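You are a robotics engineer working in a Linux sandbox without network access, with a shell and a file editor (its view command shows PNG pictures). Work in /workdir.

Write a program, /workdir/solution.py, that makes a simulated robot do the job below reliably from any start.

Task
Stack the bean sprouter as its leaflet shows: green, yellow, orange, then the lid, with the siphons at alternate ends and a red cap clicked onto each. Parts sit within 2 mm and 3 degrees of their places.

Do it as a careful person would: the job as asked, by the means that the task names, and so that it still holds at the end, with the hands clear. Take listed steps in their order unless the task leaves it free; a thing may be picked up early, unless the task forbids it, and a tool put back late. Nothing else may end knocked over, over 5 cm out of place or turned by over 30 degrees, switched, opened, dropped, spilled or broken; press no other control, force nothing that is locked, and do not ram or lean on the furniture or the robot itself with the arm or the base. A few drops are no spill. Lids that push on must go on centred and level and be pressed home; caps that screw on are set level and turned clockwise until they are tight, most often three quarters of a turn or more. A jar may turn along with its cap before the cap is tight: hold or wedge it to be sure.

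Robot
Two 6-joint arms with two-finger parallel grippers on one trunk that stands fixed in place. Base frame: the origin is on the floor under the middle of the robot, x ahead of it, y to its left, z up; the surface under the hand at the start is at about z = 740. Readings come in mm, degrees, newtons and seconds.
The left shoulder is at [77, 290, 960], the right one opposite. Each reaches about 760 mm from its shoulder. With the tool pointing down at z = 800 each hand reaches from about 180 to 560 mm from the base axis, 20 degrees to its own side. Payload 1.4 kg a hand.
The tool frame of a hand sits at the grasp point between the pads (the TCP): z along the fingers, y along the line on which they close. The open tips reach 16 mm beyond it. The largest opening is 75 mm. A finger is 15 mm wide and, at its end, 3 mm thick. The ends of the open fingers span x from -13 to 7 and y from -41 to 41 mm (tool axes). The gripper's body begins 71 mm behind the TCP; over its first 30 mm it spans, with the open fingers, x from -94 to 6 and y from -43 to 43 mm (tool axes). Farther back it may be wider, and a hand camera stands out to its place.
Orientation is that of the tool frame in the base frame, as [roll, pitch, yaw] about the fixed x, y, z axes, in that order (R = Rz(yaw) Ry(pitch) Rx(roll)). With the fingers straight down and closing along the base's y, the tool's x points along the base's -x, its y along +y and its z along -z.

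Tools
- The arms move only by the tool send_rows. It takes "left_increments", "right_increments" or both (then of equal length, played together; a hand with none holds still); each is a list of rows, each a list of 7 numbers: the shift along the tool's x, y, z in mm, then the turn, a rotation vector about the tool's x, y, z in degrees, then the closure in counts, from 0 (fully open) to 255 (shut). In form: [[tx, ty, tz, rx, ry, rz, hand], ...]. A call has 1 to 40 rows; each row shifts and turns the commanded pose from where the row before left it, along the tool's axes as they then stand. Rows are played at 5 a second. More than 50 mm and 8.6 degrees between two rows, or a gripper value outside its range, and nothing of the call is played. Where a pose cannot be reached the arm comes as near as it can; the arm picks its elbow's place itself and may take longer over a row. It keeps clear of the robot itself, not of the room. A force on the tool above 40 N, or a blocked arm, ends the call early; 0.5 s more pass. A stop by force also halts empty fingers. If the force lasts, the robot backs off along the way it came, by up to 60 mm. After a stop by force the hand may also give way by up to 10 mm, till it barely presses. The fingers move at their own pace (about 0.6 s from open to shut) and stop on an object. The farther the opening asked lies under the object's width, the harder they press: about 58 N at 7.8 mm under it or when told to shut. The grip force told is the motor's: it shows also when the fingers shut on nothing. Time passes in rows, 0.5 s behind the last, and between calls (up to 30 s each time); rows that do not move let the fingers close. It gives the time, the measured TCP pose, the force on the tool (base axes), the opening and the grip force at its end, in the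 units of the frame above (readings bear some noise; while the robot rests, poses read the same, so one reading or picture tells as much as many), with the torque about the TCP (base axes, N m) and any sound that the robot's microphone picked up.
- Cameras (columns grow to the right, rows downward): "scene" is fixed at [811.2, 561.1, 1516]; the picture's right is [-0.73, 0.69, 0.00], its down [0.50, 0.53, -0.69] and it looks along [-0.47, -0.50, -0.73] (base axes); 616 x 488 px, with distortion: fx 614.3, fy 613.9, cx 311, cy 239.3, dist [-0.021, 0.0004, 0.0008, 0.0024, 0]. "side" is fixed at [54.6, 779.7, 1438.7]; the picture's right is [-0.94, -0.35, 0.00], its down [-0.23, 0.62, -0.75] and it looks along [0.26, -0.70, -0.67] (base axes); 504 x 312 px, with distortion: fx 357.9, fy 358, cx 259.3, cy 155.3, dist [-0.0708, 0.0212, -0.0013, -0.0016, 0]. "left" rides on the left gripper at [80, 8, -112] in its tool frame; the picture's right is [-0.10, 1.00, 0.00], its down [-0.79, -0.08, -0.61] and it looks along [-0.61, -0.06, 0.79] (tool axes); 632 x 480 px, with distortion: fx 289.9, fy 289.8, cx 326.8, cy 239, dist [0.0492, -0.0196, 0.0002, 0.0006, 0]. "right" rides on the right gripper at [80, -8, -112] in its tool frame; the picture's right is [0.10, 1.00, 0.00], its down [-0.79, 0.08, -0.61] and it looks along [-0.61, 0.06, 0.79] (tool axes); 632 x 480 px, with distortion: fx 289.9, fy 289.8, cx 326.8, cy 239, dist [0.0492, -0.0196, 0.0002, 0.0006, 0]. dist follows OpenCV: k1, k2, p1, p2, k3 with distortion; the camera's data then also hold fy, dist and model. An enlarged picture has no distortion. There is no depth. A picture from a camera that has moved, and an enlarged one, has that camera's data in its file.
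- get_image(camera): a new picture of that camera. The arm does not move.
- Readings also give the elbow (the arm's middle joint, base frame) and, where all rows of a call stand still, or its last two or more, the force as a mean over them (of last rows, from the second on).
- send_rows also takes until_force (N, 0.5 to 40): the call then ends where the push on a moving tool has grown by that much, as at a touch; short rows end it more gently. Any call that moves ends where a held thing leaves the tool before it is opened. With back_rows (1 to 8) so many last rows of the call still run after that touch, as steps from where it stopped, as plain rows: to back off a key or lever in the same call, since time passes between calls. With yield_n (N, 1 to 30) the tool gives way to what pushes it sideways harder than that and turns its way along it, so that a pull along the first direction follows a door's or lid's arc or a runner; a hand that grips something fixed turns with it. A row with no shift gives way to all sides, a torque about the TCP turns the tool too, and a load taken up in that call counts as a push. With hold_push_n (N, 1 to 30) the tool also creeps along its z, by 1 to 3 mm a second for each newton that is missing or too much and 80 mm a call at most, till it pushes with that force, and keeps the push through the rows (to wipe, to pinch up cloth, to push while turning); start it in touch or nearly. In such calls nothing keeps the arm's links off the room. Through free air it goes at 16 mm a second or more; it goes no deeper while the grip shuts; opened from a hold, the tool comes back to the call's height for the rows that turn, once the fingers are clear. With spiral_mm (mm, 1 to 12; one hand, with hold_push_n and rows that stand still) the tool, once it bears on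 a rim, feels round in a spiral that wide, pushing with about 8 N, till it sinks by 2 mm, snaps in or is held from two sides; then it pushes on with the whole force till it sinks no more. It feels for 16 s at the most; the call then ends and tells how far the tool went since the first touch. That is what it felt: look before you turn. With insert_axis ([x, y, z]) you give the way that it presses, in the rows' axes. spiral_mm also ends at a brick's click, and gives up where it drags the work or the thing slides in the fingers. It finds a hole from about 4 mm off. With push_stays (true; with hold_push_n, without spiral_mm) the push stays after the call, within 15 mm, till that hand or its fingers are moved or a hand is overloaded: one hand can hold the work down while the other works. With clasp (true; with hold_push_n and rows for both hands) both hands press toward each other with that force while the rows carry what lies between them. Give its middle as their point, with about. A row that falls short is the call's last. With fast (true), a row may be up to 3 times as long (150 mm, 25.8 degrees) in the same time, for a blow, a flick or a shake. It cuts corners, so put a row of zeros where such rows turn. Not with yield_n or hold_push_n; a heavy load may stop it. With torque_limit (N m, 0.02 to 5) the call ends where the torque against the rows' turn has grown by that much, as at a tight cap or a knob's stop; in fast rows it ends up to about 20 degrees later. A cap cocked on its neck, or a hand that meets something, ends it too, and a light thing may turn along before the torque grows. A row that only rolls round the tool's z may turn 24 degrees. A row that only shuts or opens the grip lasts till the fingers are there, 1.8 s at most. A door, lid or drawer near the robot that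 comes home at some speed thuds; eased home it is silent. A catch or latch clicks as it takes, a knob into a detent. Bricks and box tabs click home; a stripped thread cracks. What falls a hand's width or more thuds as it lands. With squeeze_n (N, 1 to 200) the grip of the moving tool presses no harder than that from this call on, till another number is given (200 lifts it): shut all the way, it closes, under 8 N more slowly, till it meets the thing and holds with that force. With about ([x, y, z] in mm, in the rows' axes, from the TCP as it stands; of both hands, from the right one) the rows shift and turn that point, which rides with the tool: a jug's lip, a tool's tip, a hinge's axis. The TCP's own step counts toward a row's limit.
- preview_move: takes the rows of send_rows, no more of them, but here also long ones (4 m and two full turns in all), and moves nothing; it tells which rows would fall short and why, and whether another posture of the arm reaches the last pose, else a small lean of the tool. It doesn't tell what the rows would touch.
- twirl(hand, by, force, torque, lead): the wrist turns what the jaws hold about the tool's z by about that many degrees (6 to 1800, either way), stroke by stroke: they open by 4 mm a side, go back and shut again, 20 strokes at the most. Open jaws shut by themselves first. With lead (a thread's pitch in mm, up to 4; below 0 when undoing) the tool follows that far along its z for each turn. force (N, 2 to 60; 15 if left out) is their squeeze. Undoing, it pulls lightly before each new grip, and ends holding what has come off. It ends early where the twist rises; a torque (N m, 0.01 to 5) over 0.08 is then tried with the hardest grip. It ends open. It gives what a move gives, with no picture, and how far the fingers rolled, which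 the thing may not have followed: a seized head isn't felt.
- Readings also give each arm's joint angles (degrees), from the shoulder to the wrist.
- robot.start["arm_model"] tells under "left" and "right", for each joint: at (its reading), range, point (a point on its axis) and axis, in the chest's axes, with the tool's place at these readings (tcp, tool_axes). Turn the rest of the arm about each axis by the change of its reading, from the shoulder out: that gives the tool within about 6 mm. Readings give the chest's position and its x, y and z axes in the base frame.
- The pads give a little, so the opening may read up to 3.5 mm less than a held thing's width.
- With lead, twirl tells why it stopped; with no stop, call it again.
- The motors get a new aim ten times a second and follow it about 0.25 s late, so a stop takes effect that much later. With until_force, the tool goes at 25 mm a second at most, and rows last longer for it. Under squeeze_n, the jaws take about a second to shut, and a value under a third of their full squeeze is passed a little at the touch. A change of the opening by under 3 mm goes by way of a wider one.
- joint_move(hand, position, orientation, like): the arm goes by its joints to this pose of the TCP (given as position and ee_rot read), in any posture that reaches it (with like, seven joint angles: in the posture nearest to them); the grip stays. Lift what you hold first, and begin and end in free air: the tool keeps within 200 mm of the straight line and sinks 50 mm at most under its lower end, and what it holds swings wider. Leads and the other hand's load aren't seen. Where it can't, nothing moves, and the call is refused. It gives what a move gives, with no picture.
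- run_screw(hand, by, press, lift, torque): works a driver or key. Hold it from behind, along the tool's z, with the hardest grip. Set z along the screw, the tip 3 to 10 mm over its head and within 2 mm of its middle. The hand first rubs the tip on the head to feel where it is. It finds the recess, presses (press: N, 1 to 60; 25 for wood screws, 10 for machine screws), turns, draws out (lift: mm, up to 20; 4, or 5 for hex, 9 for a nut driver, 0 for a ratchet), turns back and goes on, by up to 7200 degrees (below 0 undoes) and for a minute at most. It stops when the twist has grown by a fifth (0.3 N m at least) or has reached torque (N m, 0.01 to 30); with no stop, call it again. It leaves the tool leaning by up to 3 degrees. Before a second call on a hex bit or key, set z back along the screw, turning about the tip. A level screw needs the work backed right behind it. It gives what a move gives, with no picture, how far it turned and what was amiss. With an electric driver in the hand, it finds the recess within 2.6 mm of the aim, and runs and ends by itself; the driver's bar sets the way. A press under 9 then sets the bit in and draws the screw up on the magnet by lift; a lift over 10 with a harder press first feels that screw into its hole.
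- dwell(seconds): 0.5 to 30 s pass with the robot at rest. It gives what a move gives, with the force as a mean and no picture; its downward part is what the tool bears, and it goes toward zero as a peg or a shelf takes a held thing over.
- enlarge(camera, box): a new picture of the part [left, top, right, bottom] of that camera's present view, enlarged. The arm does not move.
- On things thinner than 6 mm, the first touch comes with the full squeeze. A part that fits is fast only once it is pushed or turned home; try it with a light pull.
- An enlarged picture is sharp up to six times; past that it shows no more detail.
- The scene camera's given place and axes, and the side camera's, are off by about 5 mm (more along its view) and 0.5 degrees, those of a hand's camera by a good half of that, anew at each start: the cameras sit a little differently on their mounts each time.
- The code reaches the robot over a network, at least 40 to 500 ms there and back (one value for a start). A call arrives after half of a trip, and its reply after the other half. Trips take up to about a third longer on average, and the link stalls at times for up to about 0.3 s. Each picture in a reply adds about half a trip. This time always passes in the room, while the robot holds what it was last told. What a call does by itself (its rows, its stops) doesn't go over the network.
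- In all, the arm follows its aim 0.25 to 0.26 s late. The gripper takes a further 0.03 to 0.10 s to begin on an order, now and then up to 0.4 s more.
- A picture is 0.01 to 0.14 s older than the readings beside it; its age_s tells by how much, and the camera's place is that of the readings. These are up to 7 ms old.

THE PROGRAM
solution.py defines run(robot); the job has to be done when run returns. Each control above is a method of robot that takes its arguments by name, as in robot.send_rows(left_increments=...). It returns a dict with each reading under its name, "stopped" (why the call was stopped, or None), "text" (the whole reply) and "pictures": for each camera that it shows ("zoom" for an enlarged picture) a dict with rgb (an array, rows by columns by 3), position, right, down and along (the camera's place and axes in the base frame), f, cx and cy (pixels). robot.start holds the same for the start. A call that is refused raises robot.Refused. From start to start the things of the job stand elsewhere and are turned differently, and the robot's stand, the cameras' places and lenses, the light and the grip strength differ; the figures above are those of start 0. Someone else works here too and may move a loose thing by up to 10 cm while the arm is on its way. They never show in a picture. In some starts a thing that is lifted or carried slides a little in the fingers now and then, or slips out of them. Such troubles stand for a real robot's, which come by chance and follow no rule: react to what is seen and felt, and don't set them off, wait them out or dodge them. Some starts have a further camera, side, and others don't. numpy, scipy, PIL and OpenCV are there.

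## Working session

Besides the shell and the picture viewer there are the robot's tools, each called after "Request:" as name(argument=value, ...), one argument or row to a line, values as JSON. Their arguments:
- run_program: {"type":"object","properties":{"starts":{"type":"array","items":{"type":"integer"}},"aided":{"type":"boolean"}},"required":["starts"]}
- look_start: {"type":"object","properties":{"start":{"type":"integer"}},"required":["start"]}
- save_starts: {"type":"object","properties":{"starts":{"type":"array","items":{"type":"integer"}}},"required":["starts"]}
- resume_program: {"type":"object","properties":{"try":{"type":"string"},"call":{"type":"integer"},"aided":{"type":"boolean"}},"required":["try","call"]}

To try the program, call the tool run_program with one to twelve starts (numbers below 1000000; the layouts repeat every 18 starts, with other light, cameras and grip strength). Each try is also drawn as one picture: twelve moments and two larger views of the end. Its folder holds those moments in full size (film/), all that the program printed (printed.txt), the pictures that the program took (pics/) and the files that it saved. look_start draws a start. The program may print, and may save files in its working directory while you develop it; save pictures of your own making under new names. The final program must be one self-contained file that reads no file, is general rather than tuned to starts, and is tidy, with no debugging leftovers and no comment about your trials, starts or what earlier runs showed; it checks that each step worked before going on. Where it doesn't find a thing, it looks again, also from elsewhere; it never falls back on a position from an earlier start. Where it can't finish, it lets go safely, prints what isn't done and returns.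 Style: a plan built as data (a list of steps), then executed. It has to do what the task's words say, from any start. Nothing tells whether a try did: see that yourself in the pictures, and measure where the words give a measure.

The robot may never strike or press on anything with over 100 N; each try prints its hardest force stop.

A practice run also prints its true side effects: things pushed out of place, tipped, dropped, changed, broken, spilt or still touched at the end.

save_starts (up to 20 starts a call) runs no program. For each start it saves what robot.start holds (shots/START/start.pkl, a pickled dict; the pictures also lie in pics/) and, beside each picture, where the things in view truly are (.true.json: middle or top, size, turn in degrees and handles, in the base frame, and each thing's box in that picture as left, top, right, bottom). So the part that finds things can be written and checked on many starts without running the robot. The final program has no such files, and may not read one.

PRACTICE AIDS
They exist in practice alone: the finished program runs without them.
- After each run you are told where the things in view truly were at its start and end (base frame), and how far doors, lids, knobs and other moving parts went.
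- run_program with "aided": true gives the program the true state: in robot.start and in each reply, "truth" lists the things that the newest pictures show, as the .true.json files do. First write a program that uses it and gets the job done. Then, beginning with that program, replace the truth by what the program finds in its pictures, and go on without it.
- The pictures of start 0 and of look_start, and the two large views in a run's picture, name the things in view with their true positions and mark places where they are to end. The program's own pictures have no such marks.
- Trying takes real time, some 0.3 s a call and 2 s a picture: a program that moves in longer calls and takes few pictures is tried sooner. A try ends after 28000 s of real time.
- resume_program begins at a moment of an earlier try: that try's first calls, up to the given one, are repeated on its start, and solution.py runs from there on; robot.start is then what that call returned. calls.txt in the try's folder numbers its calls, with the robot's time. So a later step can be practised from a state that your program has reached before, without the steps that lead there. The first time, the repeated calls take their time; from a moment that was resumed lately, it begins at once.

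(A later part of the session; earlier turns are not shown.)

```bash
cd /workdir; cat dev/src/20_vision.py
```

```text
# ------------------------------------------------------------------ vision

Fit = namedtuple("Fit", "pose information support seen surprise")
RING = np.array([turn(z=angle)[:3, 0] for angle in range(0, 360, 30)])


class View:
    """A picture with its lens, the camera's pose and a mask of what is hidden."""

    def __init__(self, picture, camera=None):
        self.camera = camera
        self.rgb = picture["rgb"].astype(np.float32)
        self.size = np.array(self.rgb.shape[1::-1])
        self.focal = np.array([picture["f"], picture.get("fy", picture["f"])])
        self.centre = np.array([picture["cx"], picture["cy"]]) - 0.5
        self.dist = np.array(picture.get("dist", np.zeros(5)), float)
        u, _, vt = np.linalg.svd(np.array([picture[k] for k in ("right", "down", "along")]).T)
        self.pose = pose(u @ vt, picture["position"])
        self.hidden = np.zeros(self.rgb.shape[:2], np.uint8)
        self.tones = {}

    def pixels(self, local):
        xy = np.clip(local[..., :2] / np.maximum(local[..., 2:], 1.0), -20, 20)
        x, y = xy[..., 0], xy[..., 1]
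        k1, k2, p1, p2, k3 = self.dist
        r = np.minimum(x * x + y * y, 2.2)
        gain = 1 + r * (k1 + r * (k2 + r * k3))
        bent = np.stack([x * gain + 2 * p1 * x * y + p2 * (r + 2 * x * x),
                         y * gain + 2 * p2 * x * y + p1 * (r + 2 * y * y)], -1)
        return bent * self.focal + self.centre

    def project(self, points):
        return self.pixels(apply(inv(self.pose), points))

    def ray(self, pixel):
        flat = ((np.asarray(pixel, float) - self.centre) / self.focal).reshape(1, 1, 2)
        return self.pose[:3, :3] @ unit(np.append(cv2.undistortPoints(flat, np.eye(3), self.dist), 1))

    def on_plane(self, pixel, z):
        ray = self.ray(pixel)
        return self.pose[:3, 3] + ray * (z - self.pose[2, 3]) / min(ray[2], -0.02)

    def scale(self, point):
        """Pixels to the millimetre at a point."""
        return self.focal[0] / max(apply(inv(self.pose), point)[2], 40.0)

    def sample(self, image, pixels, outside=0.0):
        flat = pixels.reshape(-1, pixels.shape[-2], 2).astype(np.float32)
        values = cv2.remap(image, flat, None, cv2.INTER_LINEAR, borderValue=outside)
        return values.reshape(pixels.shape[:-1] + image.shape[2:])

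    def shows(self, pixels):
        return self.sample(self.hidden, pixels, 255) == 0

    def hide(self, points, margin=2.0):
        """Masks the convex hull of the points."""
        hull = cv2.convexHull(np.round(self.project(points)).astype(np.int32))
        cv2.fillConvexPoly(self.hidden, hull, 255)
        width = 2 * margin * self.scale(np.mean(points, 0))
        cv2.polylines(self.hidden, [hull], True, 255, int(np.clip(width, 1, 200)))

    def tone(self, kind):
        """A picture that is higher by about 1 on a part's colour than on the table."""
        if kind not in self.tones:
            red, green, blue = np.log(cv2.GaussianBlur(self.rgb, (0, 0), 0.6) + 6).transpose(2, 0, 1)
            a, b = red - green, green - blue
            if kind == "green":
                tone = ramp(-a, -0.05, 0.3) * ramp(b, -0.05, 0.12)
            elif kind == "yellow":
                tone = ramp(b - a, 0.08, 0.5) * ramp(a, -0.15, 0.0) * ramp(a, 0.6, 0.4)
            elif kind == "orange":
                tone = ramp(a + 0.4 * b, 0.35, 0.95) * ramp(a, 0.25, 0.42) * ramp(a - b, 0.55, 0.3)
            elif kind == "red":
                tone = ramp(a - b, 0.12, 0.55) * ramp(a, 0.2, 0.45)
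            elif kind == "cap":
                tone = a
            elif kind == "siphon":
                tone = 3 * blue - 1.5 * np.maximum(red, green)
            elif kind == "fingers":
                tone = ramp(np.maximum(red, green), 5.0, 4.0) * ramp(np.hypot(a, b), 0.6, 0.15)
            else:
                tone = ramp(blue, 3.7, 5.3) * ramp(np.hypot(a, b), 0.45, 0.1)
            self.tones[kind] = tone.astype(np.float32)
        return self.tones[kind]


def corners(kind, grow=0.0):
    half = (np.full(2, CAP_RADIUS) if kind == "cap" else HALF) + grow
    return np.array(list(itertools.product((-half[0], half[0]), (-half[1], half[1]), (0, TOP[kind]))))


def box_edges(eye, kind, seated=False, covered=False):
    """Edge samples seen from the eye: points, tangents, outward ways, whether on the outline, weights."""
    top, bottom = TOP[kind], DISH_FOOT if kind == "dish" else FOOT
    glow, lift = LID_GLOW if kind == "lid" else (0.0, 0.0)
    up = np.array([0.0, 0.0, 1.0])
    edges = []

    def add(middle, tangent, half, outward, outline, weight=1.0):
        points = middle + lift * up + np.linspace(-half, half, 30)[:, None] * tangent
        edges.append([points] + [np.repeat([v], len(points), 0) for v in (tangent, outward, outline, weight)])

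    normals = np.array([[1.0, 0, 0], [0, 1, 0], [-1, 0, 0], [0, -1, 0]])
    slopes = (normals @ eye - np.tile(HALF, 2)) / max(eye[2] - top, 1.0)
    facing = slopes > 0.015
    for i, n in enumerate(normals):
        along, out, half = normals[(i + 1) % 4], HALF[i % 2] + glow, HALF[(i + 1) % 2] + glow
        if facing[i] and not seated and slopes[i] * bottom > FOOT_INSET + 1:
            add(n * (out - FOOT_INSET) + 2.5 * ROUNDING * up, along, half - 6, n - up, True, 0.4)
        elif facing[i]:
            add(n * out + (bottom + 2.5 * ROUNDING) * up, along, half - 6, n - up, True, 0.5)
        if kind != "lid" and facing[i] != facing[(i + 1) % 4]:
            add(n * out + along * half + up * (top + bottom) / 2, up, (top - bottom) / 2 - 3, n + along, True)
        if covered and facing.any():
            continue
        if not facing[i]:
            add(n * out + up * top, along, half - 3, n + up, True)
        elif kind != "lid" or slopes[i] > 1.2:
            add(n * out + up * top - ROUNDING * (n + up), along, half - 3, n, False, 0.7)
        if kind != "lid":
            add(n * (out - WALL + ROUNDING) + up * top, along, half - 7, -n, False, 0.7)
    return [np.concatenate(column) for column in zip(*edges)]


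def round_edges(eye, profile, centre=(0, 0, 0)):
    """Samples of the outline of a cylinder with a bevelled top, in the form of box_edges."""
    up, eye = np.array([0.0, 0.0, 1.0]), eye - centre
    ahead = math.atan2(eye[1], eye[0])
    angles = ahead + np.radians(np.arange(3, 360, 6))
    radial = np.stack([np.cos(angles), np.sin(angles), 0 * angles], 1)
    faces = [0 * radial - up, radial, radial + 0.8 * up, 0 * radial + up]
    edges = []
    for (radius, height), lower, upper in zip(profile, faces, faces[1:]):
        points = radius * radial + height * up
        on = np.sum((eye - points) * lower, 1) * np.sum((eye - points) * upper, 1) < 0
        edges.append([points[on], np.cross(up, radial)[on], (lower + upper)[on]])
    (radius, low), (_, high), _ = profile
    for side in (-1, 1) if norm(eye[:2]) > 0.15 * norm(eye) else ():
        angle = ahead + side * math.acos(min(radius / norm(eye[:2]), 1))
        out = np.tile([math.cos(angle), math.sin(angle), 0], (20, 1))
        edges.append([radius * out + np.linspace(low + 1, high - 1, 20)[:, None] * up, 0 * out + up, out])
    points, tangents, outward = (np.concatenate(column) for column in zip(*edges))
    return points + centre, tangents, outward, np.ones(len(points), bool), np.ones(len(points))


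def cap_rests():
    """The ways in which a cap may rest on a point: upright, on its head, on its side."""
    lying = [level(0, 0, CAP_RADIUS, yaw) @ turn(y=90) @ shift(z=-TOP["cap"] / 2) for yaw in range(0, 360, 45)]
    return [pose(), shift(z=TOP["cap"]) @ turn(y=180)] + lying


def finger_edges(eye):
    """Samples of the open fingers' outline as the hand's own camera sees it, in the form of box_edges."""
    edges = []
    for side in (-1, 1):
        outline = (np.array(FINGER_OUTLINE) + (0, OPEN / 2, 0)) * (1, side, 1)
        for a, b in zip(outline, outline[1:]):
            points = a + np.linspace(0.15, 0.85, 12)[:, None] * (b - a)
            edges.append([points, 0 * points + unit(b - a), side * unit(np.cross(b - a, points - eye))])
    points, tangents, outward = (np.concatenate(column) for column in zip(*edges))
    return points, tangents, outward, np.ones(len(points), bool), np.ones(len(points))


def edge_scores(view, kind, pixels, normals, outline, glossy, steps, sharp):
    """For each sample and step along its normal: how much of an edge there is (1 is clear), and if it is in view.

    Sharp edges count on the outline and inside it; else only the fall of the part's colour does.
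    A glossy face may glare, so that at its edge the colour rises instead.
    """
    pad = 4
    steps = np.pad(steps, pad, "reflect", reflect_type="odd")
    lines = pixels[:, None] + steps[None, :, None] * normals[:, None]
    strips = [lines + side * normals[:, None, ::-1] * (1, -1) for side in (-1.5, 0, 1.5)]
    tone = np.mean([view.sample(view.tone(kind), strip) for strip in strips], 0)
    free = ndimage.minimum_filter1d(view.shows(lines), 2 * pad + 1, axis=1)[:, pad:-pad]
    fall = ndimage.correlate1d(tone, np.r_[np.ones(pad), 0, -np.ones(pad)] / pad, axis=1)[:, pad:-pad]
    fall[glossy] = np.abs(fall[glossy])
    if not sharp:
        return 4 * fall * outline[:, None], free
    colour = np.mean([view.sample(view.rgb, strip) for strip in strips], 0)
    brightness = ndimage.uniform_filter1d(colour.mean(2, keepdims=True), 19, 1)[:, pad:-pad] + 20
    slope = (colour[:, pad - 1:-pad - 1] - colour[:, pad + 1:-pad + 1]) / brightness
    return np.where(outline[:, None], 8 * norm(slope, axis=2) * ramp(fall, 0.0, 0.12), 14 * slope.mean(2)), free


def nearest_edges(scores, free, steps):
    """For each sample: how far along its normal the picture's edge lies, and how clear it is."""
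    best = np.argmax(scores * free * (1 - 0.4 * (steps / steps[-1]) ** 2), 1)
    rows, inner = np.arange(len(best)), np.clip(best, 1, len(steps) - 2)
    before, peak, after = (scores[rows, inner + k] for k in (-1, 0, 1))
    fraction = np.clip(0.5 * (before - after) / np.minimum(before - 2 * peak + after, -1e-6), -1, 1)
    clarity = ramp(peak, 0.25, 1) * (best == inner) * free[rows, inner - 1] * free[rows, inner + 1]
    return steps[inner] + fraction * (steps[1] - steps[0]), clarity


def likeliest_step(scores, weights, steps, J, prior, drift):
    """Searches at random, ever more finely, for the change of pose that lays most samples on edges."""
    random, rows = np.random.default_rng(0), np.arange(len(J))
    peaks = np.tanh(np.maximum(scores, 0) / 1.5) * (scores == ndimage.maximum_filter1d(scores, 5, 1))
    best = np.zeros((1, 6))
    for blur in np.geomspace(steps[-1] / 2.5, 1, 10):
        distances = np.arange(-int(3 * blur), int(3 * blur) + 1)
        field = np.max([np.roll(peaks, k, 1) * (1 - abs(k) / (3 * blur + 1)) for k in distances], 0)
        field -= 0.7 * field.mean(1, keepdims=True)
        field[:, [0, -1]] = 0
        scatter = np.linalg.inv(4 * J.T @ (weights[:, None] * J) / (weights.sum() + 1) / blur ** 2 + prior)
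        jumps = random.multivariate_normal(np.zeros(6), scatter, 600, method="cholesky")
        tries = np.vstack([best, random.choice(best, 600) + jumps])
        cells = np.clip(2 * (tries @ J.T - steps[0]) + 0.5, 0, len(steps) - 1).astype(int)
        merit = field[rows, cells] @ weights - 0.5 * np.sum((tries + drift) @ prior * (tries + drift), 1)
        best = tries[np.argsort(-merit)[:20]]
    return best[0]


def fit_pose(view, kind, guess, doubt, start, reach, blocks=(), balls=np.zeros((0, 4)), state=()):
    """Fits the edges within reach mm of start, for a part expected at guess with the covariance doubt."""
    edges = {"cap": lambda eye: round_edges(eye, CAP_PROFILE),
             "siphon": lambda eye: round_edges(eye, SIPHON_PROFILE, SIPHON * (1, 1, 0)),
             "fingers": finger_edges}.get(kind, lambda eye: box_edges(eye, kind, *state))
    small = kind in ("cap", "siphon")
    prior = np.linalg.inv(doubt + 1e-6 * np.eye(6))
    scale = view.scale(apply(start, (0, 0, TOP.get(kind, 0))))
    widest = float(np.clip(reach * scale, 6, 90))
    stages = [("rough", width) for width in (widest, widest / 1.5, widest / 2.2) if width > 18]
    stages += [("search", min(widest, 18)), ("search", 6), ("fine", 2.5), ("fine", 2.5)]
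    T = start
    for stage, width in stages:
        local = inv(view.pose) @ T
        points, tangents, outward, outline, weights = edges(inv(local)[:3, 3])
        pixels = view.pixels(apply(local, points))
        flow = np.stack([view.pixels(apply(local, points + 0.1 * e)) - pixels for e in np.eye(3)], -1) * 10
        normals = unit(np.einsum("nij,nj->ni", flow, tangents))[:, ::-1] * (1, -1)
        normals *= np.sign(np.einsum("ni,nij,nj->n", normals, flow, outward))[:, None]
        push = np.einsum("ni,nij->nj", normals, flow)
        J = np.hstack([push, np.radians(np.cross(points, push))])
        steps = np.linspace(-width, width, 41) if stage == "rough" else np.arange(-int(2 * width), 2 * width + 0.1) / 2
        glossy = (kind == "cap") & (points[:, 2] == TOP["cap"])
        scores, free = edge_scores(view, kind, pixels, normals, outline, glossy, steps, stage != "rough")
        seen = free[:, len(steps) // 2] & in_sight(view.pose[:3, 3], apply(T, points), blocks, balls)
        if seen.mean() < 0.08:
            return Fit(T, np.zeros((6, 6)), 0.0, 0.0, 0.0)
        drift, step, counted = to_vector(inv(guess) @ T), np.zeros(6), np.where(outline, 1.0, 0.5)
        if stage == "search":
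            step = likeliest_step((scores * free)[seen], counted[seen], steps, J[seen], prior, drift)
        else:
            offset, clarity = nearest_edges(scores, free, steps)
            noise = max(math.hypot(1.2, scale * (0.15 if small else 0.8)), width / 2.5)
            for tolerance in (0.8, 0.5, 0.3, 0.25, 0.2):
                w = weights * clarity * seen / (1 + ((offset - J @ step) / (tolerance * width)) ** 2) / noise ** 2
                information = J.T @ (w[:, None] * J)
                step = np.linalg.solve(information + prior, J.T @ (w * offset) - prior @ drift)
        T = T @ from_vector(step)
    hit = (np.abs(offset - J @ step) < max(0.8, (0.35 if small else 0.55) * scale ** 0.75)) & (clarity > 0.2)
    view.debug = (pixels, normals, offset, hit, seen, points, outline, offset - J @ step, push)  # DEV
    support = (counted * hit)[seen].sum() / max(counted[seen].sum(), 1.0)
    return Fit(T, information, support, seen.mean(), math.sqrt(drift @ prior @ drift))


def plan_view(view, image, z, yaw=0.0):
    """The picture laid on the plane at height z, on a grid turned by yaw, and the grid's points."""
    steps = np.arange(-640, 641, CELL)
    grid = np.stack(np.meshgrid(steps, steps, indexing="ij") + (np.zeros((len(steps),) * 2),), -1)
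    points = apply(level(450, 50, z, yaw), grid)
    pixels = view.project(points)
    return view.sample(image, pixels), view.shows(pixels), points


def turned(image, yaw):
    middle = (image.shape[0] - 1) / 2
    return cv2.warpAffine(image.astype(np.float32), cv2.getRotationMatrix2D((middle, middle), -yaw, 1), image.shape)


def box_candidates(view, kind, z, count=4):
    """The level poses at height z whose outlines best match the part's colour."""
    planes = [plan_view(view, view.tone(kind), z + h) for h in (TOP[kind], FOOT)]
    points = planes[0][2]
    middle = points.mean((0, 1))
    steps = points[:, 0, 0] - middle[0]
    cells = np.round(HALF / CELL).astype(int)
    yaws = np.arange(0, 180, 5.0)
    scores = []
    for yaw in yaws:
        eye = apply(turn(z=-yaw), view.pose[:3, 3] - middle)
        top, bottom = (turned(np.where(seen, tone, np.nan), yaw) for tone, seen, _ in planes)
        score = 0
        for axis, sign in itertools.product((0, 1), (-1, 1)):
            facing = np.expand_dims(sign * (eye[axis] - steps) > 0, 1 - axis)
            tone = np.where(facing, bottom, top)
            fall = np.nan_to_num(ramp(np.roll(tone, sign, axis) - np.roll(tone, -sign, axis), 0.04, 0.25), nan=0.25)
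            fall = ndimage.uniform_filter1d(ndimage.maximum_filter1d(fall, 3, axis) + fall, 2 * cells[1 - axis], 1 - axis)
            score = score + np.roll(fall, -sign * cells[axis], axis) / 8
        filled = cv2.blur(np.nan_to_num(ramp(top, 0.05, 0.3), nan=0.3), tuple(2 * cells[::-1]))
        scores.append(turned(score * ramp(filled, 0.3, 0.85), -yaw))
    best = np.max(scores, 0) * (points[..., 0] > 130) * (points[..., 0] < 800)
    peaks = np.argwhere((best == ndimage.maximum_filter(best, 17)) & (best > 0.3))
    peaks = sorted(map(tuple, peaks), key=lambda cell: -best[cell])[:count]
    return [level(*points[cell][:2], z, yaws[np.argmax([s[cell] for s in scores])]) for cell in peaks]


def red_spots(view):
    """The middle pixel and the area of each red patch."""
    mask = ndimage.binary_closing(view.tone("red") > 0.55) & (view.hidden == 0)
    _, _, stats, middles = cv2.connectedComponentsWithStats(mask.astype(np.uint8))
    return [(middle, area) for middle, area in zip(middles[1:], stats[1:, cv2.CC_STAT_AREA]) if area >= 12]


def siphon_contrast(view, T):
    """How much whiter the picture is where the tray at T has its siphon than all round it."""
    middles = SIPHON + np.vstack([[0, 0, 0], 1.5 * RING])[:, None]
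    white = np.log(view.rgb.min(2) + 20)
    inner, outer = (view.sample(white, view.project(apply(T, middles + r * RING))) for r in (1.5, 8.5))
    return float((inner.mean(1) - np.percentile(outer, 80, axis=1)).max())


def hole_contrast(view, T):
    """How much darker the picture is where the cap at T has its hole than all round it."""
    red = np.log(view.rgb[..., 0] + 10)
    inner, outer = (view.sample(red, view.project(apply(T, r * RING))) for r in (2.3, 6.1))
    return float(np.percentile(outer, 30) - inner.mean())


def leaflet_foot(view):
    """The middle of the leaflet's lower edge, with x away from the robot, and how well it matches."""
    red, green, _ = np.log(cv2.GaussianBlur(view.rgb, (0, 0), 0.6) + 6).transpose(2, 0, 1)
    half = round(LEAFLET_WIDTH / 2 / CELL)
    best = (None, 0.0)
    for yaw in np.arange(-15, 15.1, 1.5):
        colour, seen, points = plan_view(view, np.dstack([red - green, green]), TABLE, yaw)
        warmth = np.where(seen & (colour[..., 1] > 3.6), colour[..., 0], np.nan)
        step = ramp(np.roll(warmth, 2, 0) - np.roll(warmth, -1, 0), 0.04, 0.13)
        edge = np.nan_to_num(step * ramp(np.roll(warmth, 4, 0), 0.1, 0.17), nan=0.35)
        along = ndimage.uniform_filter1d(edge, 2 * half, 1)
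        beside = ndimage.uniform_filter1d(edge, 10, 1)
        score = along - 0.08 * (np.roll(beside, half + 6, 1) + np.roll(beside, -half - 6, 1))
        score *= (points[..., 0] > 450) & (points[..., 0] < 950) & (np.abs(points[..., 1] - 80) < 300)
        cell = np.unravel_index(np.argmax(score), score.shape)
        if score[cell] > best[1]:
            best = (level(*points[cell], yaw), float(score[cell]))
    return best


def finger_hulls(gap):
    """Convex pieces of the hand as its own camera sees it: both fingertips first."""
    sections = [[(x, y, z) for x, y in ((front, 0), (front, thick), (back, 0))]
                for z, front, back, thick in ((16, 3, -7, 3), (-10, 6, -28, 6.5), (-44, 6, -66, 22), (-66, 6, -90, 29))]
    fingers = [(np.array(a + b) + (0, gap / 2, 0)) * (1, side, 1)
               for a, b in zip(sections, sections[1:]) for side in (-1, 1)]
    return fingers + [np.array(list(itertools.product((6, -40), (-70, 70), (-62, -100))))]
```

```bash
cd /workdir; cat dev/src/40_belief.py dev/src/60_motion.py
```

```text
# ------------------------------------------------------ what is believed where

class Belief:
    """A Kalman filter over named poses and joint vectors, each with six freedoms."""

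    def __init__(self):
        self.mean, self.span, self.covariance = {}, {}, np.zeros((0, 0))

    def set(self, name, value, covariance):
        if name not in self.span:
            self.span[name] = slice(len(self.covariance), len(self.covariance) + 6)
            self.covariance = np.pad(self.covariance, (0, 6))
        self.replace(name, value, np.zeros((6, len(self.covariance))))
        self.loosen(name, covariance)

    def loosen(self, name, covariance):
        self.covariance[self.span[name], self.span[name]] += covariance

    def replace(self, name, value, J):
        """Gives an entry a new value that depends on the old state with the slope J."""
        span = self.span[name]
        self.mean[name] = value
        self.covariance[span] = J @ self.covariance
        self.covariance[:, span] = self.covariance @ J.T

    def fade(self, name, kept, sigmas):
        """Keeps a share of a vector and draws the rest anew."""
        J = np.zeros((6, len(self.covariance)))
        J[:, self.span[name]] = np.diag(kept)
        self.replace(name, kept * self.mean[name], J)
        self.loosen(name, spread(*sigmas) * (1 - kept ** 2))

    def stepped(self, name, step):
        value = self.mean[name]
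        return value @ from_vector(step) if value.ndim == 2 else value + step

    def slope(self, function, names, mean):
        back = inv(function(mean))
        J = np.zeros((6, len(self.covariance)))
        for name, i in itertools.product(names, range(6)):
            step = 0.01 * np.eye(6)[i]
            value = mean[name] @ from_vector(step) if mean[name].ndim == 2 else mean[name] + step
            J[:, self.span[name].start + i] = 100 * to_vector(back @ function({**mean, name: value}))
        return J

    def doubt(self, function, names):
        J = self.slope(function, names, self.mean)
        return J @ self.covariance @ J.T

    def effect(self, function, slack):
        """The doubt that loosening some entries would add to a pose."""
        J = self.slope(function, slack, self.mean)
        return sum(J[:, self.span[name]] @ covariance @ J[:, self.span[name]].T for name, covariance in slack.items())

    def update(self, function, names, fitted, information, noise):
        """Takes in a pose that was fitted with this belief's doubt, plus the noise, as its prior."""
        mean, step = self.mean, np.zeros(len(self.covariance))
        for _ in range(3):
            J = self.slope(function, names, mean)
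            before = J @ self.covariance @ J.T + noise
            gain = np.linalg.solve(before, J @ self.covariance).T
            step = gain @ (to_vector(inv(function(mean)) @ fitted) + J @ step)
            mean = {name: self.stepped(name, step[span]) for name, span in self.span.items()}
            if np.abs(step).max() < 0.5:
                break
        after = np.linalg.inv(np.linalg.inv(before) + information)
        covariance = self.covariance - gain @ (before - after) @ gain.T
        self.mean, self.covariance = mean, (covariance + covariance.T) / 2


def seats(kind, base):
    """The poses that a part may have on its base."""
    if kind == "cap":
        return [level(*SIPHON[:2], CAP_SEAT, yaw) for yaw in range(0, 360, 15)]
    yaws = (180,) if kind in TRAYS and base in TRAYS else (0, 180)
    return [level(0, 0, TOP[base] - FOOT, yaw) for yaw in yaws]


class World:
    """The arms, the cameras and the parts.  The arms' true angles are learnt from the pictures."""

    PLAY = (0.15, 0.08, 0.1, 0.25, 0.25, 0.25)
    GIVE = (0.4, 0.3, 0.4, 1.0, 1.0, 0.7)

    def __init__(self, start):
        self.arms = {hand: Arm(start, hand) for hand in HANDS}
        self.belief = Belief()
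        self.parent = {}
        self.known = set()
        self.covered = set()
        self.base_of = {}
        self.leaflet = None
        self.clicked = False
        for camera, picture in start["pictures"].items():
            T = View(picture).pose
            if camera in HANDS:
                self.parent[camera + " camera"] = camera
                self.belief.set(camera + " camera", inv(self.arms[camera].reading) @ T, spread(2, 2, 3.5, 0.3, 0.3, 0.3))
                self.belief.set(camera + " offsets", np.zeros(6), spread(1.5, 1.5, 1.5, 2.5, 2.5, 2.5))
                self.belief.set(camera + " play", np.zeros(6), spread(*self.PLAY))
            else:
                self.belief.set(camera + " camera", T, spread(5, 5, 9, 0.5, 0.5, 0.5))

    def frame(self, name, mean=None):
        """The believed pose of a hand's tool, a camera or a part."""
        mean = mean or self.belief.mean
        if name in HANDS:
            arm = self.arms[name]
            return arm.forward(arm.joints + mean[name + " offsets"] + mean[name + " play"]) @ arm.residue
        return self.frame(self.parent[name], mean) @ mean[name] if name in self.parent else mean[name]

    def sources(self, name):
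        if name in HANDS:
            return {name + " offsets", name + " play"}
        return {name} | (self.sources(self.parent[name]) if name in self.parent else set())

    def relation(self, origin, name):
        """The pose of a frame in another (None is the base) as a function of the state, and what it depends on."""
        if origin is None:
            return lambda mean: self.frame(name, mean), self.sources(name)
        return lambda mean: inv(self.frame(origin, mean)) @ self.frame(name, mean), self.sources(origin) ^ self.sources(name)

    def offsets(self, hand):
        return self.belief.mean[hand + " offsets"] + self.belief.mean[hand + " play"]

    def listen(self, reply):
        self.clicked |= any(sound in str(reply.get("heard")) for sound in ("snap", "click"))

    def note(self, reply):
        """Takes in new readings; the farther an arm went, the less is known of its errors."""
        self.listen(reply)
        for hand, arm in self.arms.items():
            before = arm.joints
            arm.read(reply)
            moved = np.abs(arm.joints - before)
            self.belief.loosen(hand + " offsets", spread(0.02, 0.025, 0.035, 0.055, 0.05, 0.04) * moved.sum())
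            self.belief.fade(hand + " play", np.exp(-moved - 0.05 * moved.sum()), self.PLAY)

    def attach(self, name, hand):
        """From now on the part rides with the hand, or with None stays where it is."""
        function, names = self.relation(hand, name)
        mean = self.belief.mean
        self.belief.replace(name, function(mean), self.belief.slope(function, names, mean))
        self.parent.pop(name, None)
        if hand:
            self.parent[name] = hand

    def join(self, name, base):
        """Notes a part as placed; what is covered needs no more watching."""
        self.base_of[name] = base
        self.known.add(name)
        self.covered.add(name if name in CAPS else base)

    def restack(self, name):
        """Expects each tier about under the one above it, as all may have been pushed; returns them, top first."""
        if name not in self.base_of:
            return [name]
        base, mean = self.base_of[name], self.belief.mean
        down = inv(self.seating(name, base)[0])
        self.belief.replace(base, mean[name] @ down, self.belief.slope(lambda state: state[name] @ down, [name], mean))
        self.loosen(base, 1.2, 0, 0, 0.7)
        return [name] + self.restack(base)

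    def reopen(self, tray):
        """Takes back that a tray is placed; returns its base."""
        self.restack(tray)
        self.covered.remove(self.base_of[tray])
        self.loosen(tray, 1, 0.5, 0.5, 0.5)
        return self.base_of.pop(tray)

    def seating(self, name, base):
        """The seat on a base that a part is nearest to, and the part's pose in it."""
        T = inv(self.frame(base)) @ self.frame(name)
        return min(((seat, inv(seat) @ T) for seat in seats(kind_of(name), base)), key=lambda pair: norm(to_vector(pair[1])))

    def rest(self, name, base, sigma):
        """Takes in that a part lies flat on its base, to within sigma (mm and degrees)."""
        relation, (seat, miss) = self.relation(base, name), self.seating(name, base)
        information, noise = spread(0, 0, 1, 1, 1, 0) / sigma ** 2, 1e-4 * np.eye(6)
        prior = np.linalg.inv(self.belief.doubt(*relation) + noise)
        step = np.linalg.solve(information + prior, -information @ to_vector(miss))
        self.belief.update(*relation, seat @ miss @ from_vector(step), information, noise)

    def beside(self, tray, name):
        """How far a part's middle is outside a tray's walls, seen from above."""
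        return norm(np.maximum(np.abs((inv(self.frame(tray)) @ self.frame(name))[:2, 3]) - HALF, 0))

    def load(self, hand):
        return next((name for name in PARTS if self.parent.get(name) == hand), None)

    def slack(self, name, across, up, tilt, yaw):
        """A covariance for a part, given about the vertical."""
        A = adjoint(pose(self.frame(name)[:3, :3].T))
        return A @ spread(across, across, up, tilt, tilt, yaw) @ A.T

    def nudge(self, name):
        """A covariance for a part that has slid in the fingers or been pushed."""
        return self.slack(name, *((3, 3, 5, 5) if name in self.parent else (7, 0.3, 0.3, 5)))

    def loosen(self, name, *sigmas):
        self.belief.loosen(name, self.slack(name, *sigmas))

    def in_view(self):
        return [name for name in PARTS if name in self.known and name not in self.covered]

    def leaflet_block(self):
        """The leaflets lean back; while they haven't been seen, they count as close behind the dish."""
        foot = self.leaflet
        if foot is None:
            foot = level(self.frame("dish")[0, 3] + 110 if "dish" in self.known else 550, 200, TABLE, 0)
        return foot @ turn(y=30) @ shift(20, LEAFLET_WIDTH / 2 - 590, 155), np.array([22, 600, 160])

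    def blocks(self, without=(), solid=False):
        """The leaflets, the robot's own stand and the parts."""
        blocks = [self.leaflet_block(), (shift(10, 0, 832), np.array([155, 435, 35]))]
        bottom = max([TABLE] + [self.frame(name)[2, 3] + TOP[name] - FOOT for name in self.covered.intersection(without)])
        for name in PARTS:
            if name in self.known.union(self.base_of) - self.covered.union(without):
                T = self.frame(name)
                blocks += part_blocks(kind_of(name), T, solid)
                if self.base_of.get(name) in self.covered:
                    under = abs(T[2, 3] - bottom) / 2
                    blocks.append((T @ shift(z=-under), np.append(HALF, under)))
        return blocks

    def balls(self, hand):
        return self.arms[hand].balls(self.frame(hand), self.arms[hand].gap)[0]

    def margin(self, hand, poses):
        return self.arms[hand].margin(np.asarray(poses), self.offsets(hand))


# ------------------------------------------------------------------- moving

class Mover:
    """Brings the tools to true poses by ways that keep clear of everything known."""

    def __init__(self, robot, world):
        self.robot, self.world = robot, world
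        self.lowered = 0.0
        self.stations = {hand: self.station_poses(arm) for hand, arm in world.arms.items()}

    def rows(self, hand, readings):
        arm = self.world.arms[hand]
        closure = round(255 * (1 - arm.opening / OPEN))
        return [[*to_vector(inv(a) @ b).round(4).tolist(), closure] for a, b in zip([arm.reading] + readings, readings)]

    def play(self, hand, readings, **options):
        """Moves through poses as the arm reads them; returns why it was stopped, if it was."""
        rows = self.rows(hand, readings)
        for first in range(0, len(rows), 40):
            reply = self.robot.send_rows(**{hand + "_increments": rows[first:first + 40]}, **options)
            self.world.note(reply)
            if "left the tool" in str(reply["stopped"]):
                self.world.note(self.robot.dwell(seconds=1.0))
            self.check_load(hand)
            if "out of reach" in reply["text"]:
                raise Trouble(f"the {hand} hand fell short")
            if reply["stopped"]:
                return reply["stopped"]
        return None

    def check_load(self, hand):
        name, arm = self.world.load(hand), self.world.arms[hand]
        if name and arm.gap < 0.4 * arm.width:
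            self.world.attach(name, None)
            self.world.known.discard(name)
            raise Trouble(f"{name} has left the fingers")

    def readings(self, hand, poses):
        return [self.world.arms[hand].bent(T, -self.world.offsets(hand)) for T in poses]

    def follow(self, hand, poses):
        stopped = self.play(hand, self.readings(hand, poses))
        if stopped:
            raise Trouble(f"the {hand} hand was stopped: {stopped}")

    def line(self, hand, T, step=12.0):
        self.follow(hand, straight(self.world.frame(hand), T, step))

    def lower(self, hand, depth):
        """A slow stroke downward; where it meets something, the soft arm presses by about 2 N for each mm left."""
        self.lowered += depth
        self.line(hand, shift(z=-depth) @ self.world.frame(hand), 3)

    def rise(self, hand, least=0.0):
        """Takes back the strokes downward, and so their pressure."""
        height, self.lowered = max(self.lowered, least), 0.0
        self.line(hand, shift(z=height) @ self.world.frame(hand), 8)

    def retreat(self, hand):
        """Rises, slanting away from the robot's body as far as it takes to get past it."""
        now = self.world.frame(hand)
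        ways = [straight(now, shift(ahead, 0, max(self.lowered, HOVER)) @ now, 8) for ahead in (0, 15, 30, 60)]
        self.lowered = 0.0
        self.follow(hand, next((way for way in ways if self.playable(hand, way)), ways[-1]))

    def settle(self, hand, T, tolerance):
        """Repeats a short move until the readings have got there, as friction holds the joints back."""
        for _ in range(4):
            if norm((self.world.frame(hand) - T)[:3, 3] * (1, 1, 0.7)) < tolerance:
                return
            self.line(hand, T, 8)

    def approach(self, hand, T, tolerance):
        """Comes down to T with a run-up that moves every joint the same way each time, so that friction repeats."""
        arm = self.world.arms[hand]
        ways = np.sign(arm.inverse(shift(z=20) @ T) - arm.inverse(T) + (1, 0, 0, 0, 1, 1))
        for repeat in range(5):
            now = self.world.frame(hand)
            aim = between(T, now, 0.35 if repeat else 0)
            run_up = [arm.bent(shift(z=height) @ aim, ways * bias)
                      for height, bias in ((15, 1.2), (15, 1.2), (12, 0.6), (9, 0), (6, 0), (3, 0), (0, 0))]
            self.follow(hand, straight(now, shift(z=max(T[2, 3] + 15 - now[2, 3], 0)) @ now, 7) + run_up)
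            if norm((self.world.frame(hand) - T)[:3, 3] * (1, 1, 0.3)) < tolerance + 0.1 * repeat:
                return

    def grip(self, hand, opening):
        arm = self.world.arms[hand]
        arm.opening = opening
        self.play(hand, [arm.reading])

    def swept(self, hand, poses):
        """The balls of an arm and its load at each pose."""
        world, arm, poses = self.world, self.world.arms[hand], np.asarray(poses)
        balls, name = arm.balls(poses, max(arm.gap, arm.opening)), world.load(hand)
        if name:
            return np.hstack([balls, place_balls(poses @ world.belief.mean[name], part_balls(kind_of(name)))])
        return balls

    def routes(self, hand, A, B, floor):
        """Ways from A to B that rise, draw in or swerve at both ends; the low and direct ones come first."""
        arm = self.world.arms[hand]
        options = np.array(list(itertools.product(range(0, 200, 20), (0, 60, 130, 200), (0, -60, 60), (0, 0.5, 0.8, 1))))
        for rise, pull, swerve, slant in options[np.argsort(np.abs(options) @ (1, 0.5, 2, 150), kind="stable")]:
            bends = []
            for T in (A, B):
                up = max(max(min(A[2, 3], B[2, 3]), floor) + rise - T[2, 3], 0)
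                x, y = arm.base[:2] - T[:2, 3]
                step = apply(turn(z=math.degrees(math.atan2(y, x))), (np.clip(math.hypot(x, y) - 220, 0, pull), swerve, up))
                bends += [shift(z=(1 - slant) * up) @ T, shift(*step) @ T]
            a, c, b, d = bends
            if self.world.margin(hand, bends).min() > min(self.world.margin(hand, [A, B]).min(), 2) - 1:
                legs = [straight(A, a, 20), straight(a, c, 25), arm.arc(c, d), straight(d, b, 25), straight(b, B, 20)]
                yield [T for leg in legs for T in leg + leg[-1:]]

    def travel(self, hand, goal):
        """Takes the first route with room to spare, or else the one with most."""
        world, start, name = self.world, self.world.frame(hand), self.world.load(hand)
        blocks, neighbour = world.blocks([name], solid=True), world.balls(other(hand))
        hanging = start[2, 3] - self.swept(hand, [start])[0, :, 2].min()
        floor = TABLE + hanging + (40 if name in CAPS else 70)
        best, most = None, 0.0
        for poses in self.routes(hand, start, goal, floor):
            if world.margin(hand, poses).min() < min(world.margin(hand, [start, goal]).min(), 2) - 1:
                continue
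            path = np.array([start] + poses)
            balls = self.swept(hand, path)
            room = np.minimum(clearance(balls, blocks), ball_clearance(balls, neighbour) - 15)
            upright = [(norm((path - path[i])[:, :2], axis=(1, 2)) < 0.01) & (room > room[i] - 4) for i in (0, -1)]
            least = np.where(np.any(upright, 0), np.inf, room).min()
            if least > most + 2.5 and self.playable(hand, poses):
                best, most = self.paced(hand, path, room), least
            if most > 30:
                break
        if best is None:
            raise Trouble(f"no clear way for the {hand} hand")
        log("route", hand, round(min(most, 999)), len(best))  # DEV
        self.follow(hand, best)

    def paced(self, hand, path, room):
        """The path in steps that are the shorter the less room there is, as fast joints lag unevenly."""
        turns = np.abs(np.diff(self.world.arms[hand].inverse(path), axis=0)).max(1)
        allowed = np.clip(ndimage.minimum_filter1d(room, 5)[1:] / 8, 1.5, 7)
        counts = np.maximum(np.ceil(turns / allowed), 1).astype(int)
        return [between(A, B, (i + 1) / count) for A, B, count in zip(path, path[1:], counts) for i in range(count)]

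    def playable(self, hand, poses):
        """Asks the robot whether the arm gets through the poses without meeting the robot itself."""
        rows = self.rows(hand, self.readings(hand, poses[::-1][::1 + len(poses) // 20][::-1]))
        reply = self.robot.preview_move(**{hand + "_increments": rows})
        self.world.listen(reply)
        return "fall short" not in reply["text"]

    @staticmethod
    def station_poses(arm):
        options = itertools.product(range(-72, 73, 12), range(200, 621, 60), (150, 210, 270, 330),
                                    range(-75, 76, 25), (0, 15, 30, 45))
        poses = np.array([hand_pose(apply(level(*arm.base[:2], TABLE, bearing), (radius, 0, height)), bearing + swing, lean)
                          for bearing, radius, height, swing, lean in options])
        return poses[arm.margin(poses, 0) > 3]

    def watch(self, hand, point, way=()):
        """Brings a hand to where its camera sees a point, clear of the other's way and from another side than its end."""
        world, partner = self.world, other(hand)
        now = world.frame(hand)
        poses = np.concatenate([[now], self.stations[hand]])
        cameras = poses @ world.belief.mean[hand + " camera"]
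        rays = point - cameras[:, :3, 3]
        x, y, z = np.einsum("nji,nj->in", cameras[:, :3, :3], rays)
        framing = ramp(np.abs(np.arctan2(x, z)), 0.3, 1.0) + ramp(np.abs(np.arctan2(y, z) + 0.32), 0.06, 0.45)
        cost = np.abs(norm(rays, axis=1) - 290) + 500 * framing + 200 * ramp(-unit(rays)[:, 2], 0.7, 0.3)
        cost[1:] += 40 + 0.08 * norm(poses[1:, :3, 3] - now[:3, 3], axis=1) + 1e4 * (world.margin(hand, poses[1:]) < 6)
        others = world.arms[partner].balls([world.frame(partner), *way], OPEN)
        if way:
            view = unit(point - (way[-1] @ world.belief.mean[partner + " camera"])[:3, 3])
            cost += 150 * ramp(unit(rays) @ view, 0.55, 1)
        blocks = world.blocks(solid=True)
        probes = point + np.array([(0, 0, 0), (50, 0, 0), (-50, 0, 0), (0, 50, 0), (0, -50, 0)])
        choices = []
        for i in np.argsort(cost)[:np.sum(cost < (1e4 if way else 450))]:
            balls = self.swept(hand, poses[i:i + 1])
            if ball_clearance(balls, others)[0] > 60 and clearance(balls, blocks)[0] > 30:
                choices.append((cost[i] + 250 * (1 - in_sight(cameras[i, :3, 3], probes, [], others[-1]).mean()), i))
            if len(choices) == 40:
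                break
        for _, i in sorted(choices)[:8]:
            try:
                log("watch", hand, round(_), "dist", round(norm(rays[i])), "elev", round(-unit(rays[i])[2], 2), "frame", round(framing[i], 2))  # DEV
                return None if i == 0 else self.travel(hand, poses[i])
            except Trouble:
                continue
        raise Trouble(f"no place for the {hand} hand to watch from")
```

```bash
cd /workdir/dev; cat sm lg; W=200 ./sm 31_3015 | head -60; cat src/90_dev.py | head -120
```

```text
#!/bin/bash
# compact summary of a run
for r in "$@"; do echo "== $r"; W=260 /workdir/dev/lg $r 0 99999 'fit#|  rows|preview|siphon [gyo]|missing set|grasp m|leaflet|loosened|watch|route|stack ' | sed -E 's/^[0-9]+ miss \[(\S+) (\S+) .*/(\1 \2)/; s/^[0-9]+ enter \[(\S+ \S+ \S+).*/E[\1]/; s/ base .* lean/ lean/; s/ q \[.*//; s/^[0-9]+ sits [a-z]+( [0-9])? (\[[^]]*\]).*/S\2/' | tr '\n' ' ' | sed -E 's/([0-9]+ (MOVE|PRINT))/\n\1/g' | cut -c1-${W:-260} | sed '/^$/d'; echo; done
#!/bin/bash
# lg RUN_START [from to] [pattern to drop]
f=$(ls -d /workdir/runs/$(printf %03d ${1%_*})_start${1#*_})/log.txt
awk -v a=${2:-0} -v b=${3:-99999} '{n=substr($1,2)+0; if(n>=a&&n<=b) print}' $f | grep -Ev "${4:-fit#|  rows}" | sed -E 's/ [0-9]+s [0-9]+r\] +/ /; s/^\[//; s/  +/ /g; s/\[ /[/g; s/ \]/]/g; s/\.0([], ])/\1/g; s/-0\.([] ])/0\1/g; s/\.([] ])/\1/g; s/,//g' | cut -c1-${W:-170}
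== 31_3015
21 MOVE green left cost 0.6 lean 0 38 FUMBLE 8 29 
38 PRINT green onto dish: green has left the fingers 
42 MOVE green left cost 0.6 lean 0 (0 0.6) E[0.1 0.4 1.9] S[0.5 0.3 0.1] S[0.5 0 0.1] 
87 MOVE cap 2 left cost 1.3 lean 0 (1 -0.8) (0.4 -0.1) E[0.9 -0.4 7.4] S[0.7 0.3 0.1] S[0.7 0 0] 
152 MOVE yellow left cost 1 lean 10 172 FUMBLE 8 23 
172 PRINT yellow onto green: yellow has left the fingers 
176 MOVE yellow left cost 1.7 lean 0 (-0.4 0.6) (-0.1 0.1) E[-0.9 0.1 1.2] (-0.3 -0.1) (0.6 0.1) E[-0.3 0.3 1.1] S[0.6 0.4 0.5] S[0.6 0 0.1] 
253 MOVE cap 1 left cost 1.6 lean 0 
277 PRINT cap onto yellow: cap 1 has left the fingers 282 cap rests [(90 -53 [1.07 0 0.91 1.26]) (90 -53 [1.08 0 0.91 1.25]) (90 127 [0.67 0 0.55 0.81]) (90 127 [0.67 0 0.55 0.81])] true [255 140 748]
284 MOVE cap 1 left cost 3.7 lean 62 
298 PRINT cap onto yellow: cap 1 has left the fingers 303 cap rests [(90 -40 [0.58 0 0.8 1.18]) (90 -40 [0.56 0 0.78 1.18]) (91 141 [0.5 0 0.64 0.83]) (91 140 [0.49 0 0.63 0.83])] true [262 137 748] 5
305 MOVE cap 1 right cost 5.2 lean 50 357 missing {'cap 1'} 362 missing {'cap 1'} 369 missing {'cap 1'} 374 missing {'cap 1'} 384 cap rests [(0 -125 [0.62 0 1 0]) (180 79 [0.47 0 0.6 0]) (90 106 [0.37
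384 MOVE cap 1 left cost 1.9 lean 0 (-0.9 1.8) (-0.5 -0.6) E[-0.5 0.3 7.9] S[0.7 0.3 0.2] S[0.7 0 0.2] 
461 MOVE orange left cost 1.3 lean 0 485 FUMBLE 27 35 
485 PRINT orange onto yellow: orange has left the fingers 
490 MOVE orange left cost 1.3 lean 10 502 reconsidered 0.11 
504 PRINT orange onto yellow: the fingers met something on their way to orange 
510 MOVE orange left cost 1.4 lean 0 
519 PRINT orange onto yellow: the fingers met something on their way to orange 
525 MOVE orange left cost 1.6 lean 20 
534 PRINT orange onto yellow: the fingers met something on their way to orange 
540 MOVE orange left cost 2 lean 10 552 reconsidered 0.09 
554 PRINT orange onto yellow: the fingers met something on their way to orange 
560 MOVE orange left cost 2.5 lean 20 
573 PRINT orange onto yellow: the fingers met something on their way to orange 
579 MOVE orange left cost 2.6 lean 0 
590 PRINT orange onto yellow: the fingers met something on their way to orange 
596 MOVE orange left cost 3.2 lean 10 607 reconsidered 0.11 
609 PRINT orange onto yellow: the fingers met something on their way to orange 
615 MOVE orange left cost 3.5 lean 10 
624 PRINT orange onto yellow: the fingers met something on their way to orange 
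630 MOVE orange left cost 3.6 lean 0 
639 PRINT orange onto yellow: the fingers met something on their way to orange 
645 MOVE orange left cost 4 lean 20 
654 PRINT orange onto yellow: the fingers met something on their way to orange 
660 MOVE orange left cost 4.4 lean 30 
669 PRINT orange onto yellow: the fingers met something on their way to orange 
675 MOVE orange left cost 3.7 lean 20 
684 PRINT orange onto yellow: the left hand was stopped: stopped in row 6 (left hand): the force on the tool passed its limit at 42 N (the readings are from after the stop); the commanded pose is now 
690 MOVE orange left cost 3.7 lean 10 
699 PRINT orange onto yellow: the fingers met something on their way to orange 
699 PRINT Giving up: too many attempts 
706 PRINT Not done: orange onto yellow 
706 PRINT Not done: cap onto orange 
706 PRINT Not done: lid onto orange 


import os as _os, time as _time, pickle as _pickle
np.set_printoptions(precision=1, suppress=True, linewidth=200)
DEVS = {"n": 0, "t": 0.0, "truth": {}, "file": None, "fit": 0, "t0": _time.time()}
_NAMES = {'green seed tray': 'green', 'yellow seed tray': 'yellow', 'orange seed tray': 'orange', 'sprouter drip dish': 'dish', 'sprouter lid': 'lid', 'siphon cap': 'cap'}


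def log(*a):
    if DEVS["file"]:
        print(f"[{DEVS['n']} {DEVS['t']:.0f}s {_time.time() - DEVS['t0']:.0f}r]", *a, file=DEVS["file"], flush=True)


def _truth(kind, T):
    ts = [t for t in DEVS["truth"] or [] if _NAMES.get(t['name']) == kind]
    if not ts:
        return ""
    c = apply(T, (0, 0, (32 if kind == 'lid' else TOP[kind]) / 2))
    t = min(ts, key=lambda t: norm(c - t['centre']))
    return f"true {t['centre']} {t['yaw']} tilt {t.get('tilt')} err {c - t['centre']}"


class spy:
    def __init__(self, robot):
        self.r, self.start, self.Refused = robot, robot.start, robot.Refused
        DEVS["file"] = open("log.txt", "w"); _os.makedirs("fits", exist_ok=True)
        import builtins
        globals()["print"] = lambda *a, **k: (builtins.print(*a, **k), None if k else log("PRINT", *a))

    def __getattr__(self, key):
        def call(**kw):
            DEVS["n"] += 1
            if DEVS["n"] - DEVS.get("last", 0) > 260:
                raise RuntimeError("dev abort")
            if key == "send_rows" and DEVS.get("drop"):
                (k, rows), = kw.items()
                n = max(int(len(rows) * DEVS.pop("drop")), 1)
                self.r.send_rows(**{k: rows[:n]}); self.r.send_rows(**{k: [[0] * 6 + [150]] * 2})
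                log("FUMBLE", n, len(rows)); kw = {k: [[0] * 6 + [255]] * 2}; DEVS["last"] = DEVS["n"]
            r = getattr(self.r, key)(**kw)
            DEVS["t"] = r.get("time_s", DEVS["t"]); DEVS["truth"] = r.get("truth") or DEVS["truth"]
            if key == "send_rows":
                h = [h for h in HANDS if h + "_increments" in kw][0]
                log("  rows", h, len(kw[h + "_increments"]), np.array(r[h + "_position"]), "F", np.array(r[h + "_ft_force"]), "gap", r[h + "_finger_gap"], r["stopped"] or "", r.get("heard") or "",
                    *[l[50:140] for l in r["text"].split("\n") if "short" in l])
            if key == "preview_move" and "short" in r["text"]:
                log("  preview", r["text"][25:110].replace("\n", " "))
            return r
        return call


def log_move(job, m):
    w = job.world
    a, b = w.frame(m.name) @ m.grasp, job.goal(m) @ m.grasp
    log("MOVE", m.name, m.hand, "cost", round(m.cost, 1), "base", m.base, "grasp", m.grasp[:3, 3], "lean", round(180 - tilt_of(m.grasp)),
        "q", w.arms[m.hand].inverse(a).round(), w.arms[m.hand].inverse(b).round(), "to", job.goal(m)[:3, 3], "off", w.offsets(m.hand))


def log_sits(job, name, base):
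    w = job.world
    log("sits", name, job.offset(name, base), (w.frame(name) - w.frame(base))[:2, 3], _truth(kind_of(name), w.frame(name)), _truth(base, w.frame(base)))


_fit_pose = fit_pose


def fit_pose(view, kind, guess, doubt, start, reach, *rest):
    f = _fit_pose(view, kind, guess, doubt, start, reach, *rest)
    if DEVS["file"] and f.seen > 0.15:
        DEVS["fit"] += 1
        n = DEVS["fit"]
        log(f"    fit#{n} {view.camera} {kind} sup {f.support:.2f} seen {f.seen:.2f} sur {f.surprise:.1f} sc {view.scale(f.pose[:3, 3]):.1f} d", to_vector(inv(guess) @ f.pose), _truth(kind, f.pose))
        if not hasattr(view, "file"):
            view.file = f"fits/{n}.jpg"
            cv2.imwrite(view.file, view.rgb[..., ::-1].astype(np.uint8), [1, 96, cv2.IMWRITE_JPEG_SAMPLING_FACTOR, cv2.IMWRITE_JPEG_SAMPLING_FACTOR_444])
        meta = {k: getattr(view, k) for k in ("camera", "size", "focal", "centre", "dist", "pose", "file")}
        _pickle.dump((meta, cv2.imencode(".png", view.hidden)[1], (kind, guess, doubt, start, reach, *rest), tuple(f), DEVS["truth"]), open(f"fits/{n}.pkl", "wb"))
    return f


def _truths(job, m):
    def err(name):
        kind, T = kind_of(name), job.world.frame(name)
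        c = apply(T, (0, 0, (32 if kind == 'lid' else TOP[kind]) / 2))
        es = [c - t['centre'] for t in DEVS["truth"] or [] if _NAMES.get(t['name']) == kind]
        return min(es, key=norm) if es else np.full(3, np.nan)
    return f"relerr {err(m.name) - err(m.base)}"


def log_stack(job, name, base):
    w = job.world
    t = {_NAMES.get(t['name']): np.array(t['centre'][:2]) for t in DEVS["truth"] or []}
    out = []
    for n in [n for n in w.base_of if n not in CAPS]:
        b = (w.frame("dish")[:3, :3] @ ((inv(w.frame("dish")) @ w.frame(n))[:3, 3] * (1, 1, 0)))[:2]
        true = t[n] - t["dish"] if n in t and "dish" in t else np.full(2, np.nan)
        out.append(f"{n} {b} t{true} e{b - true}")
    log("stack", *out)


_START = int(_os.getcwd().rpartition("start")[2]) if "_start" in _os.getcwd() else 0
_RNG = np.random.default_rng(_START)


def sabotage(move, count, aside):
    if 1000 <= _START < 2000 and count == 0:
        return unit(_RNG.normal(size=2)) * (2.6 if move.name in CAPS else 4.5)
    return aside


def fumble(move):
    if 2000 <= _START < 4000 and move.name not in DEVS and (move.name in CAPS) == (_START < 3000):
        DEVS[move.name] = 1
        DEVS["drop"] = _RNG.uniform(0.25, 0.8)
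```

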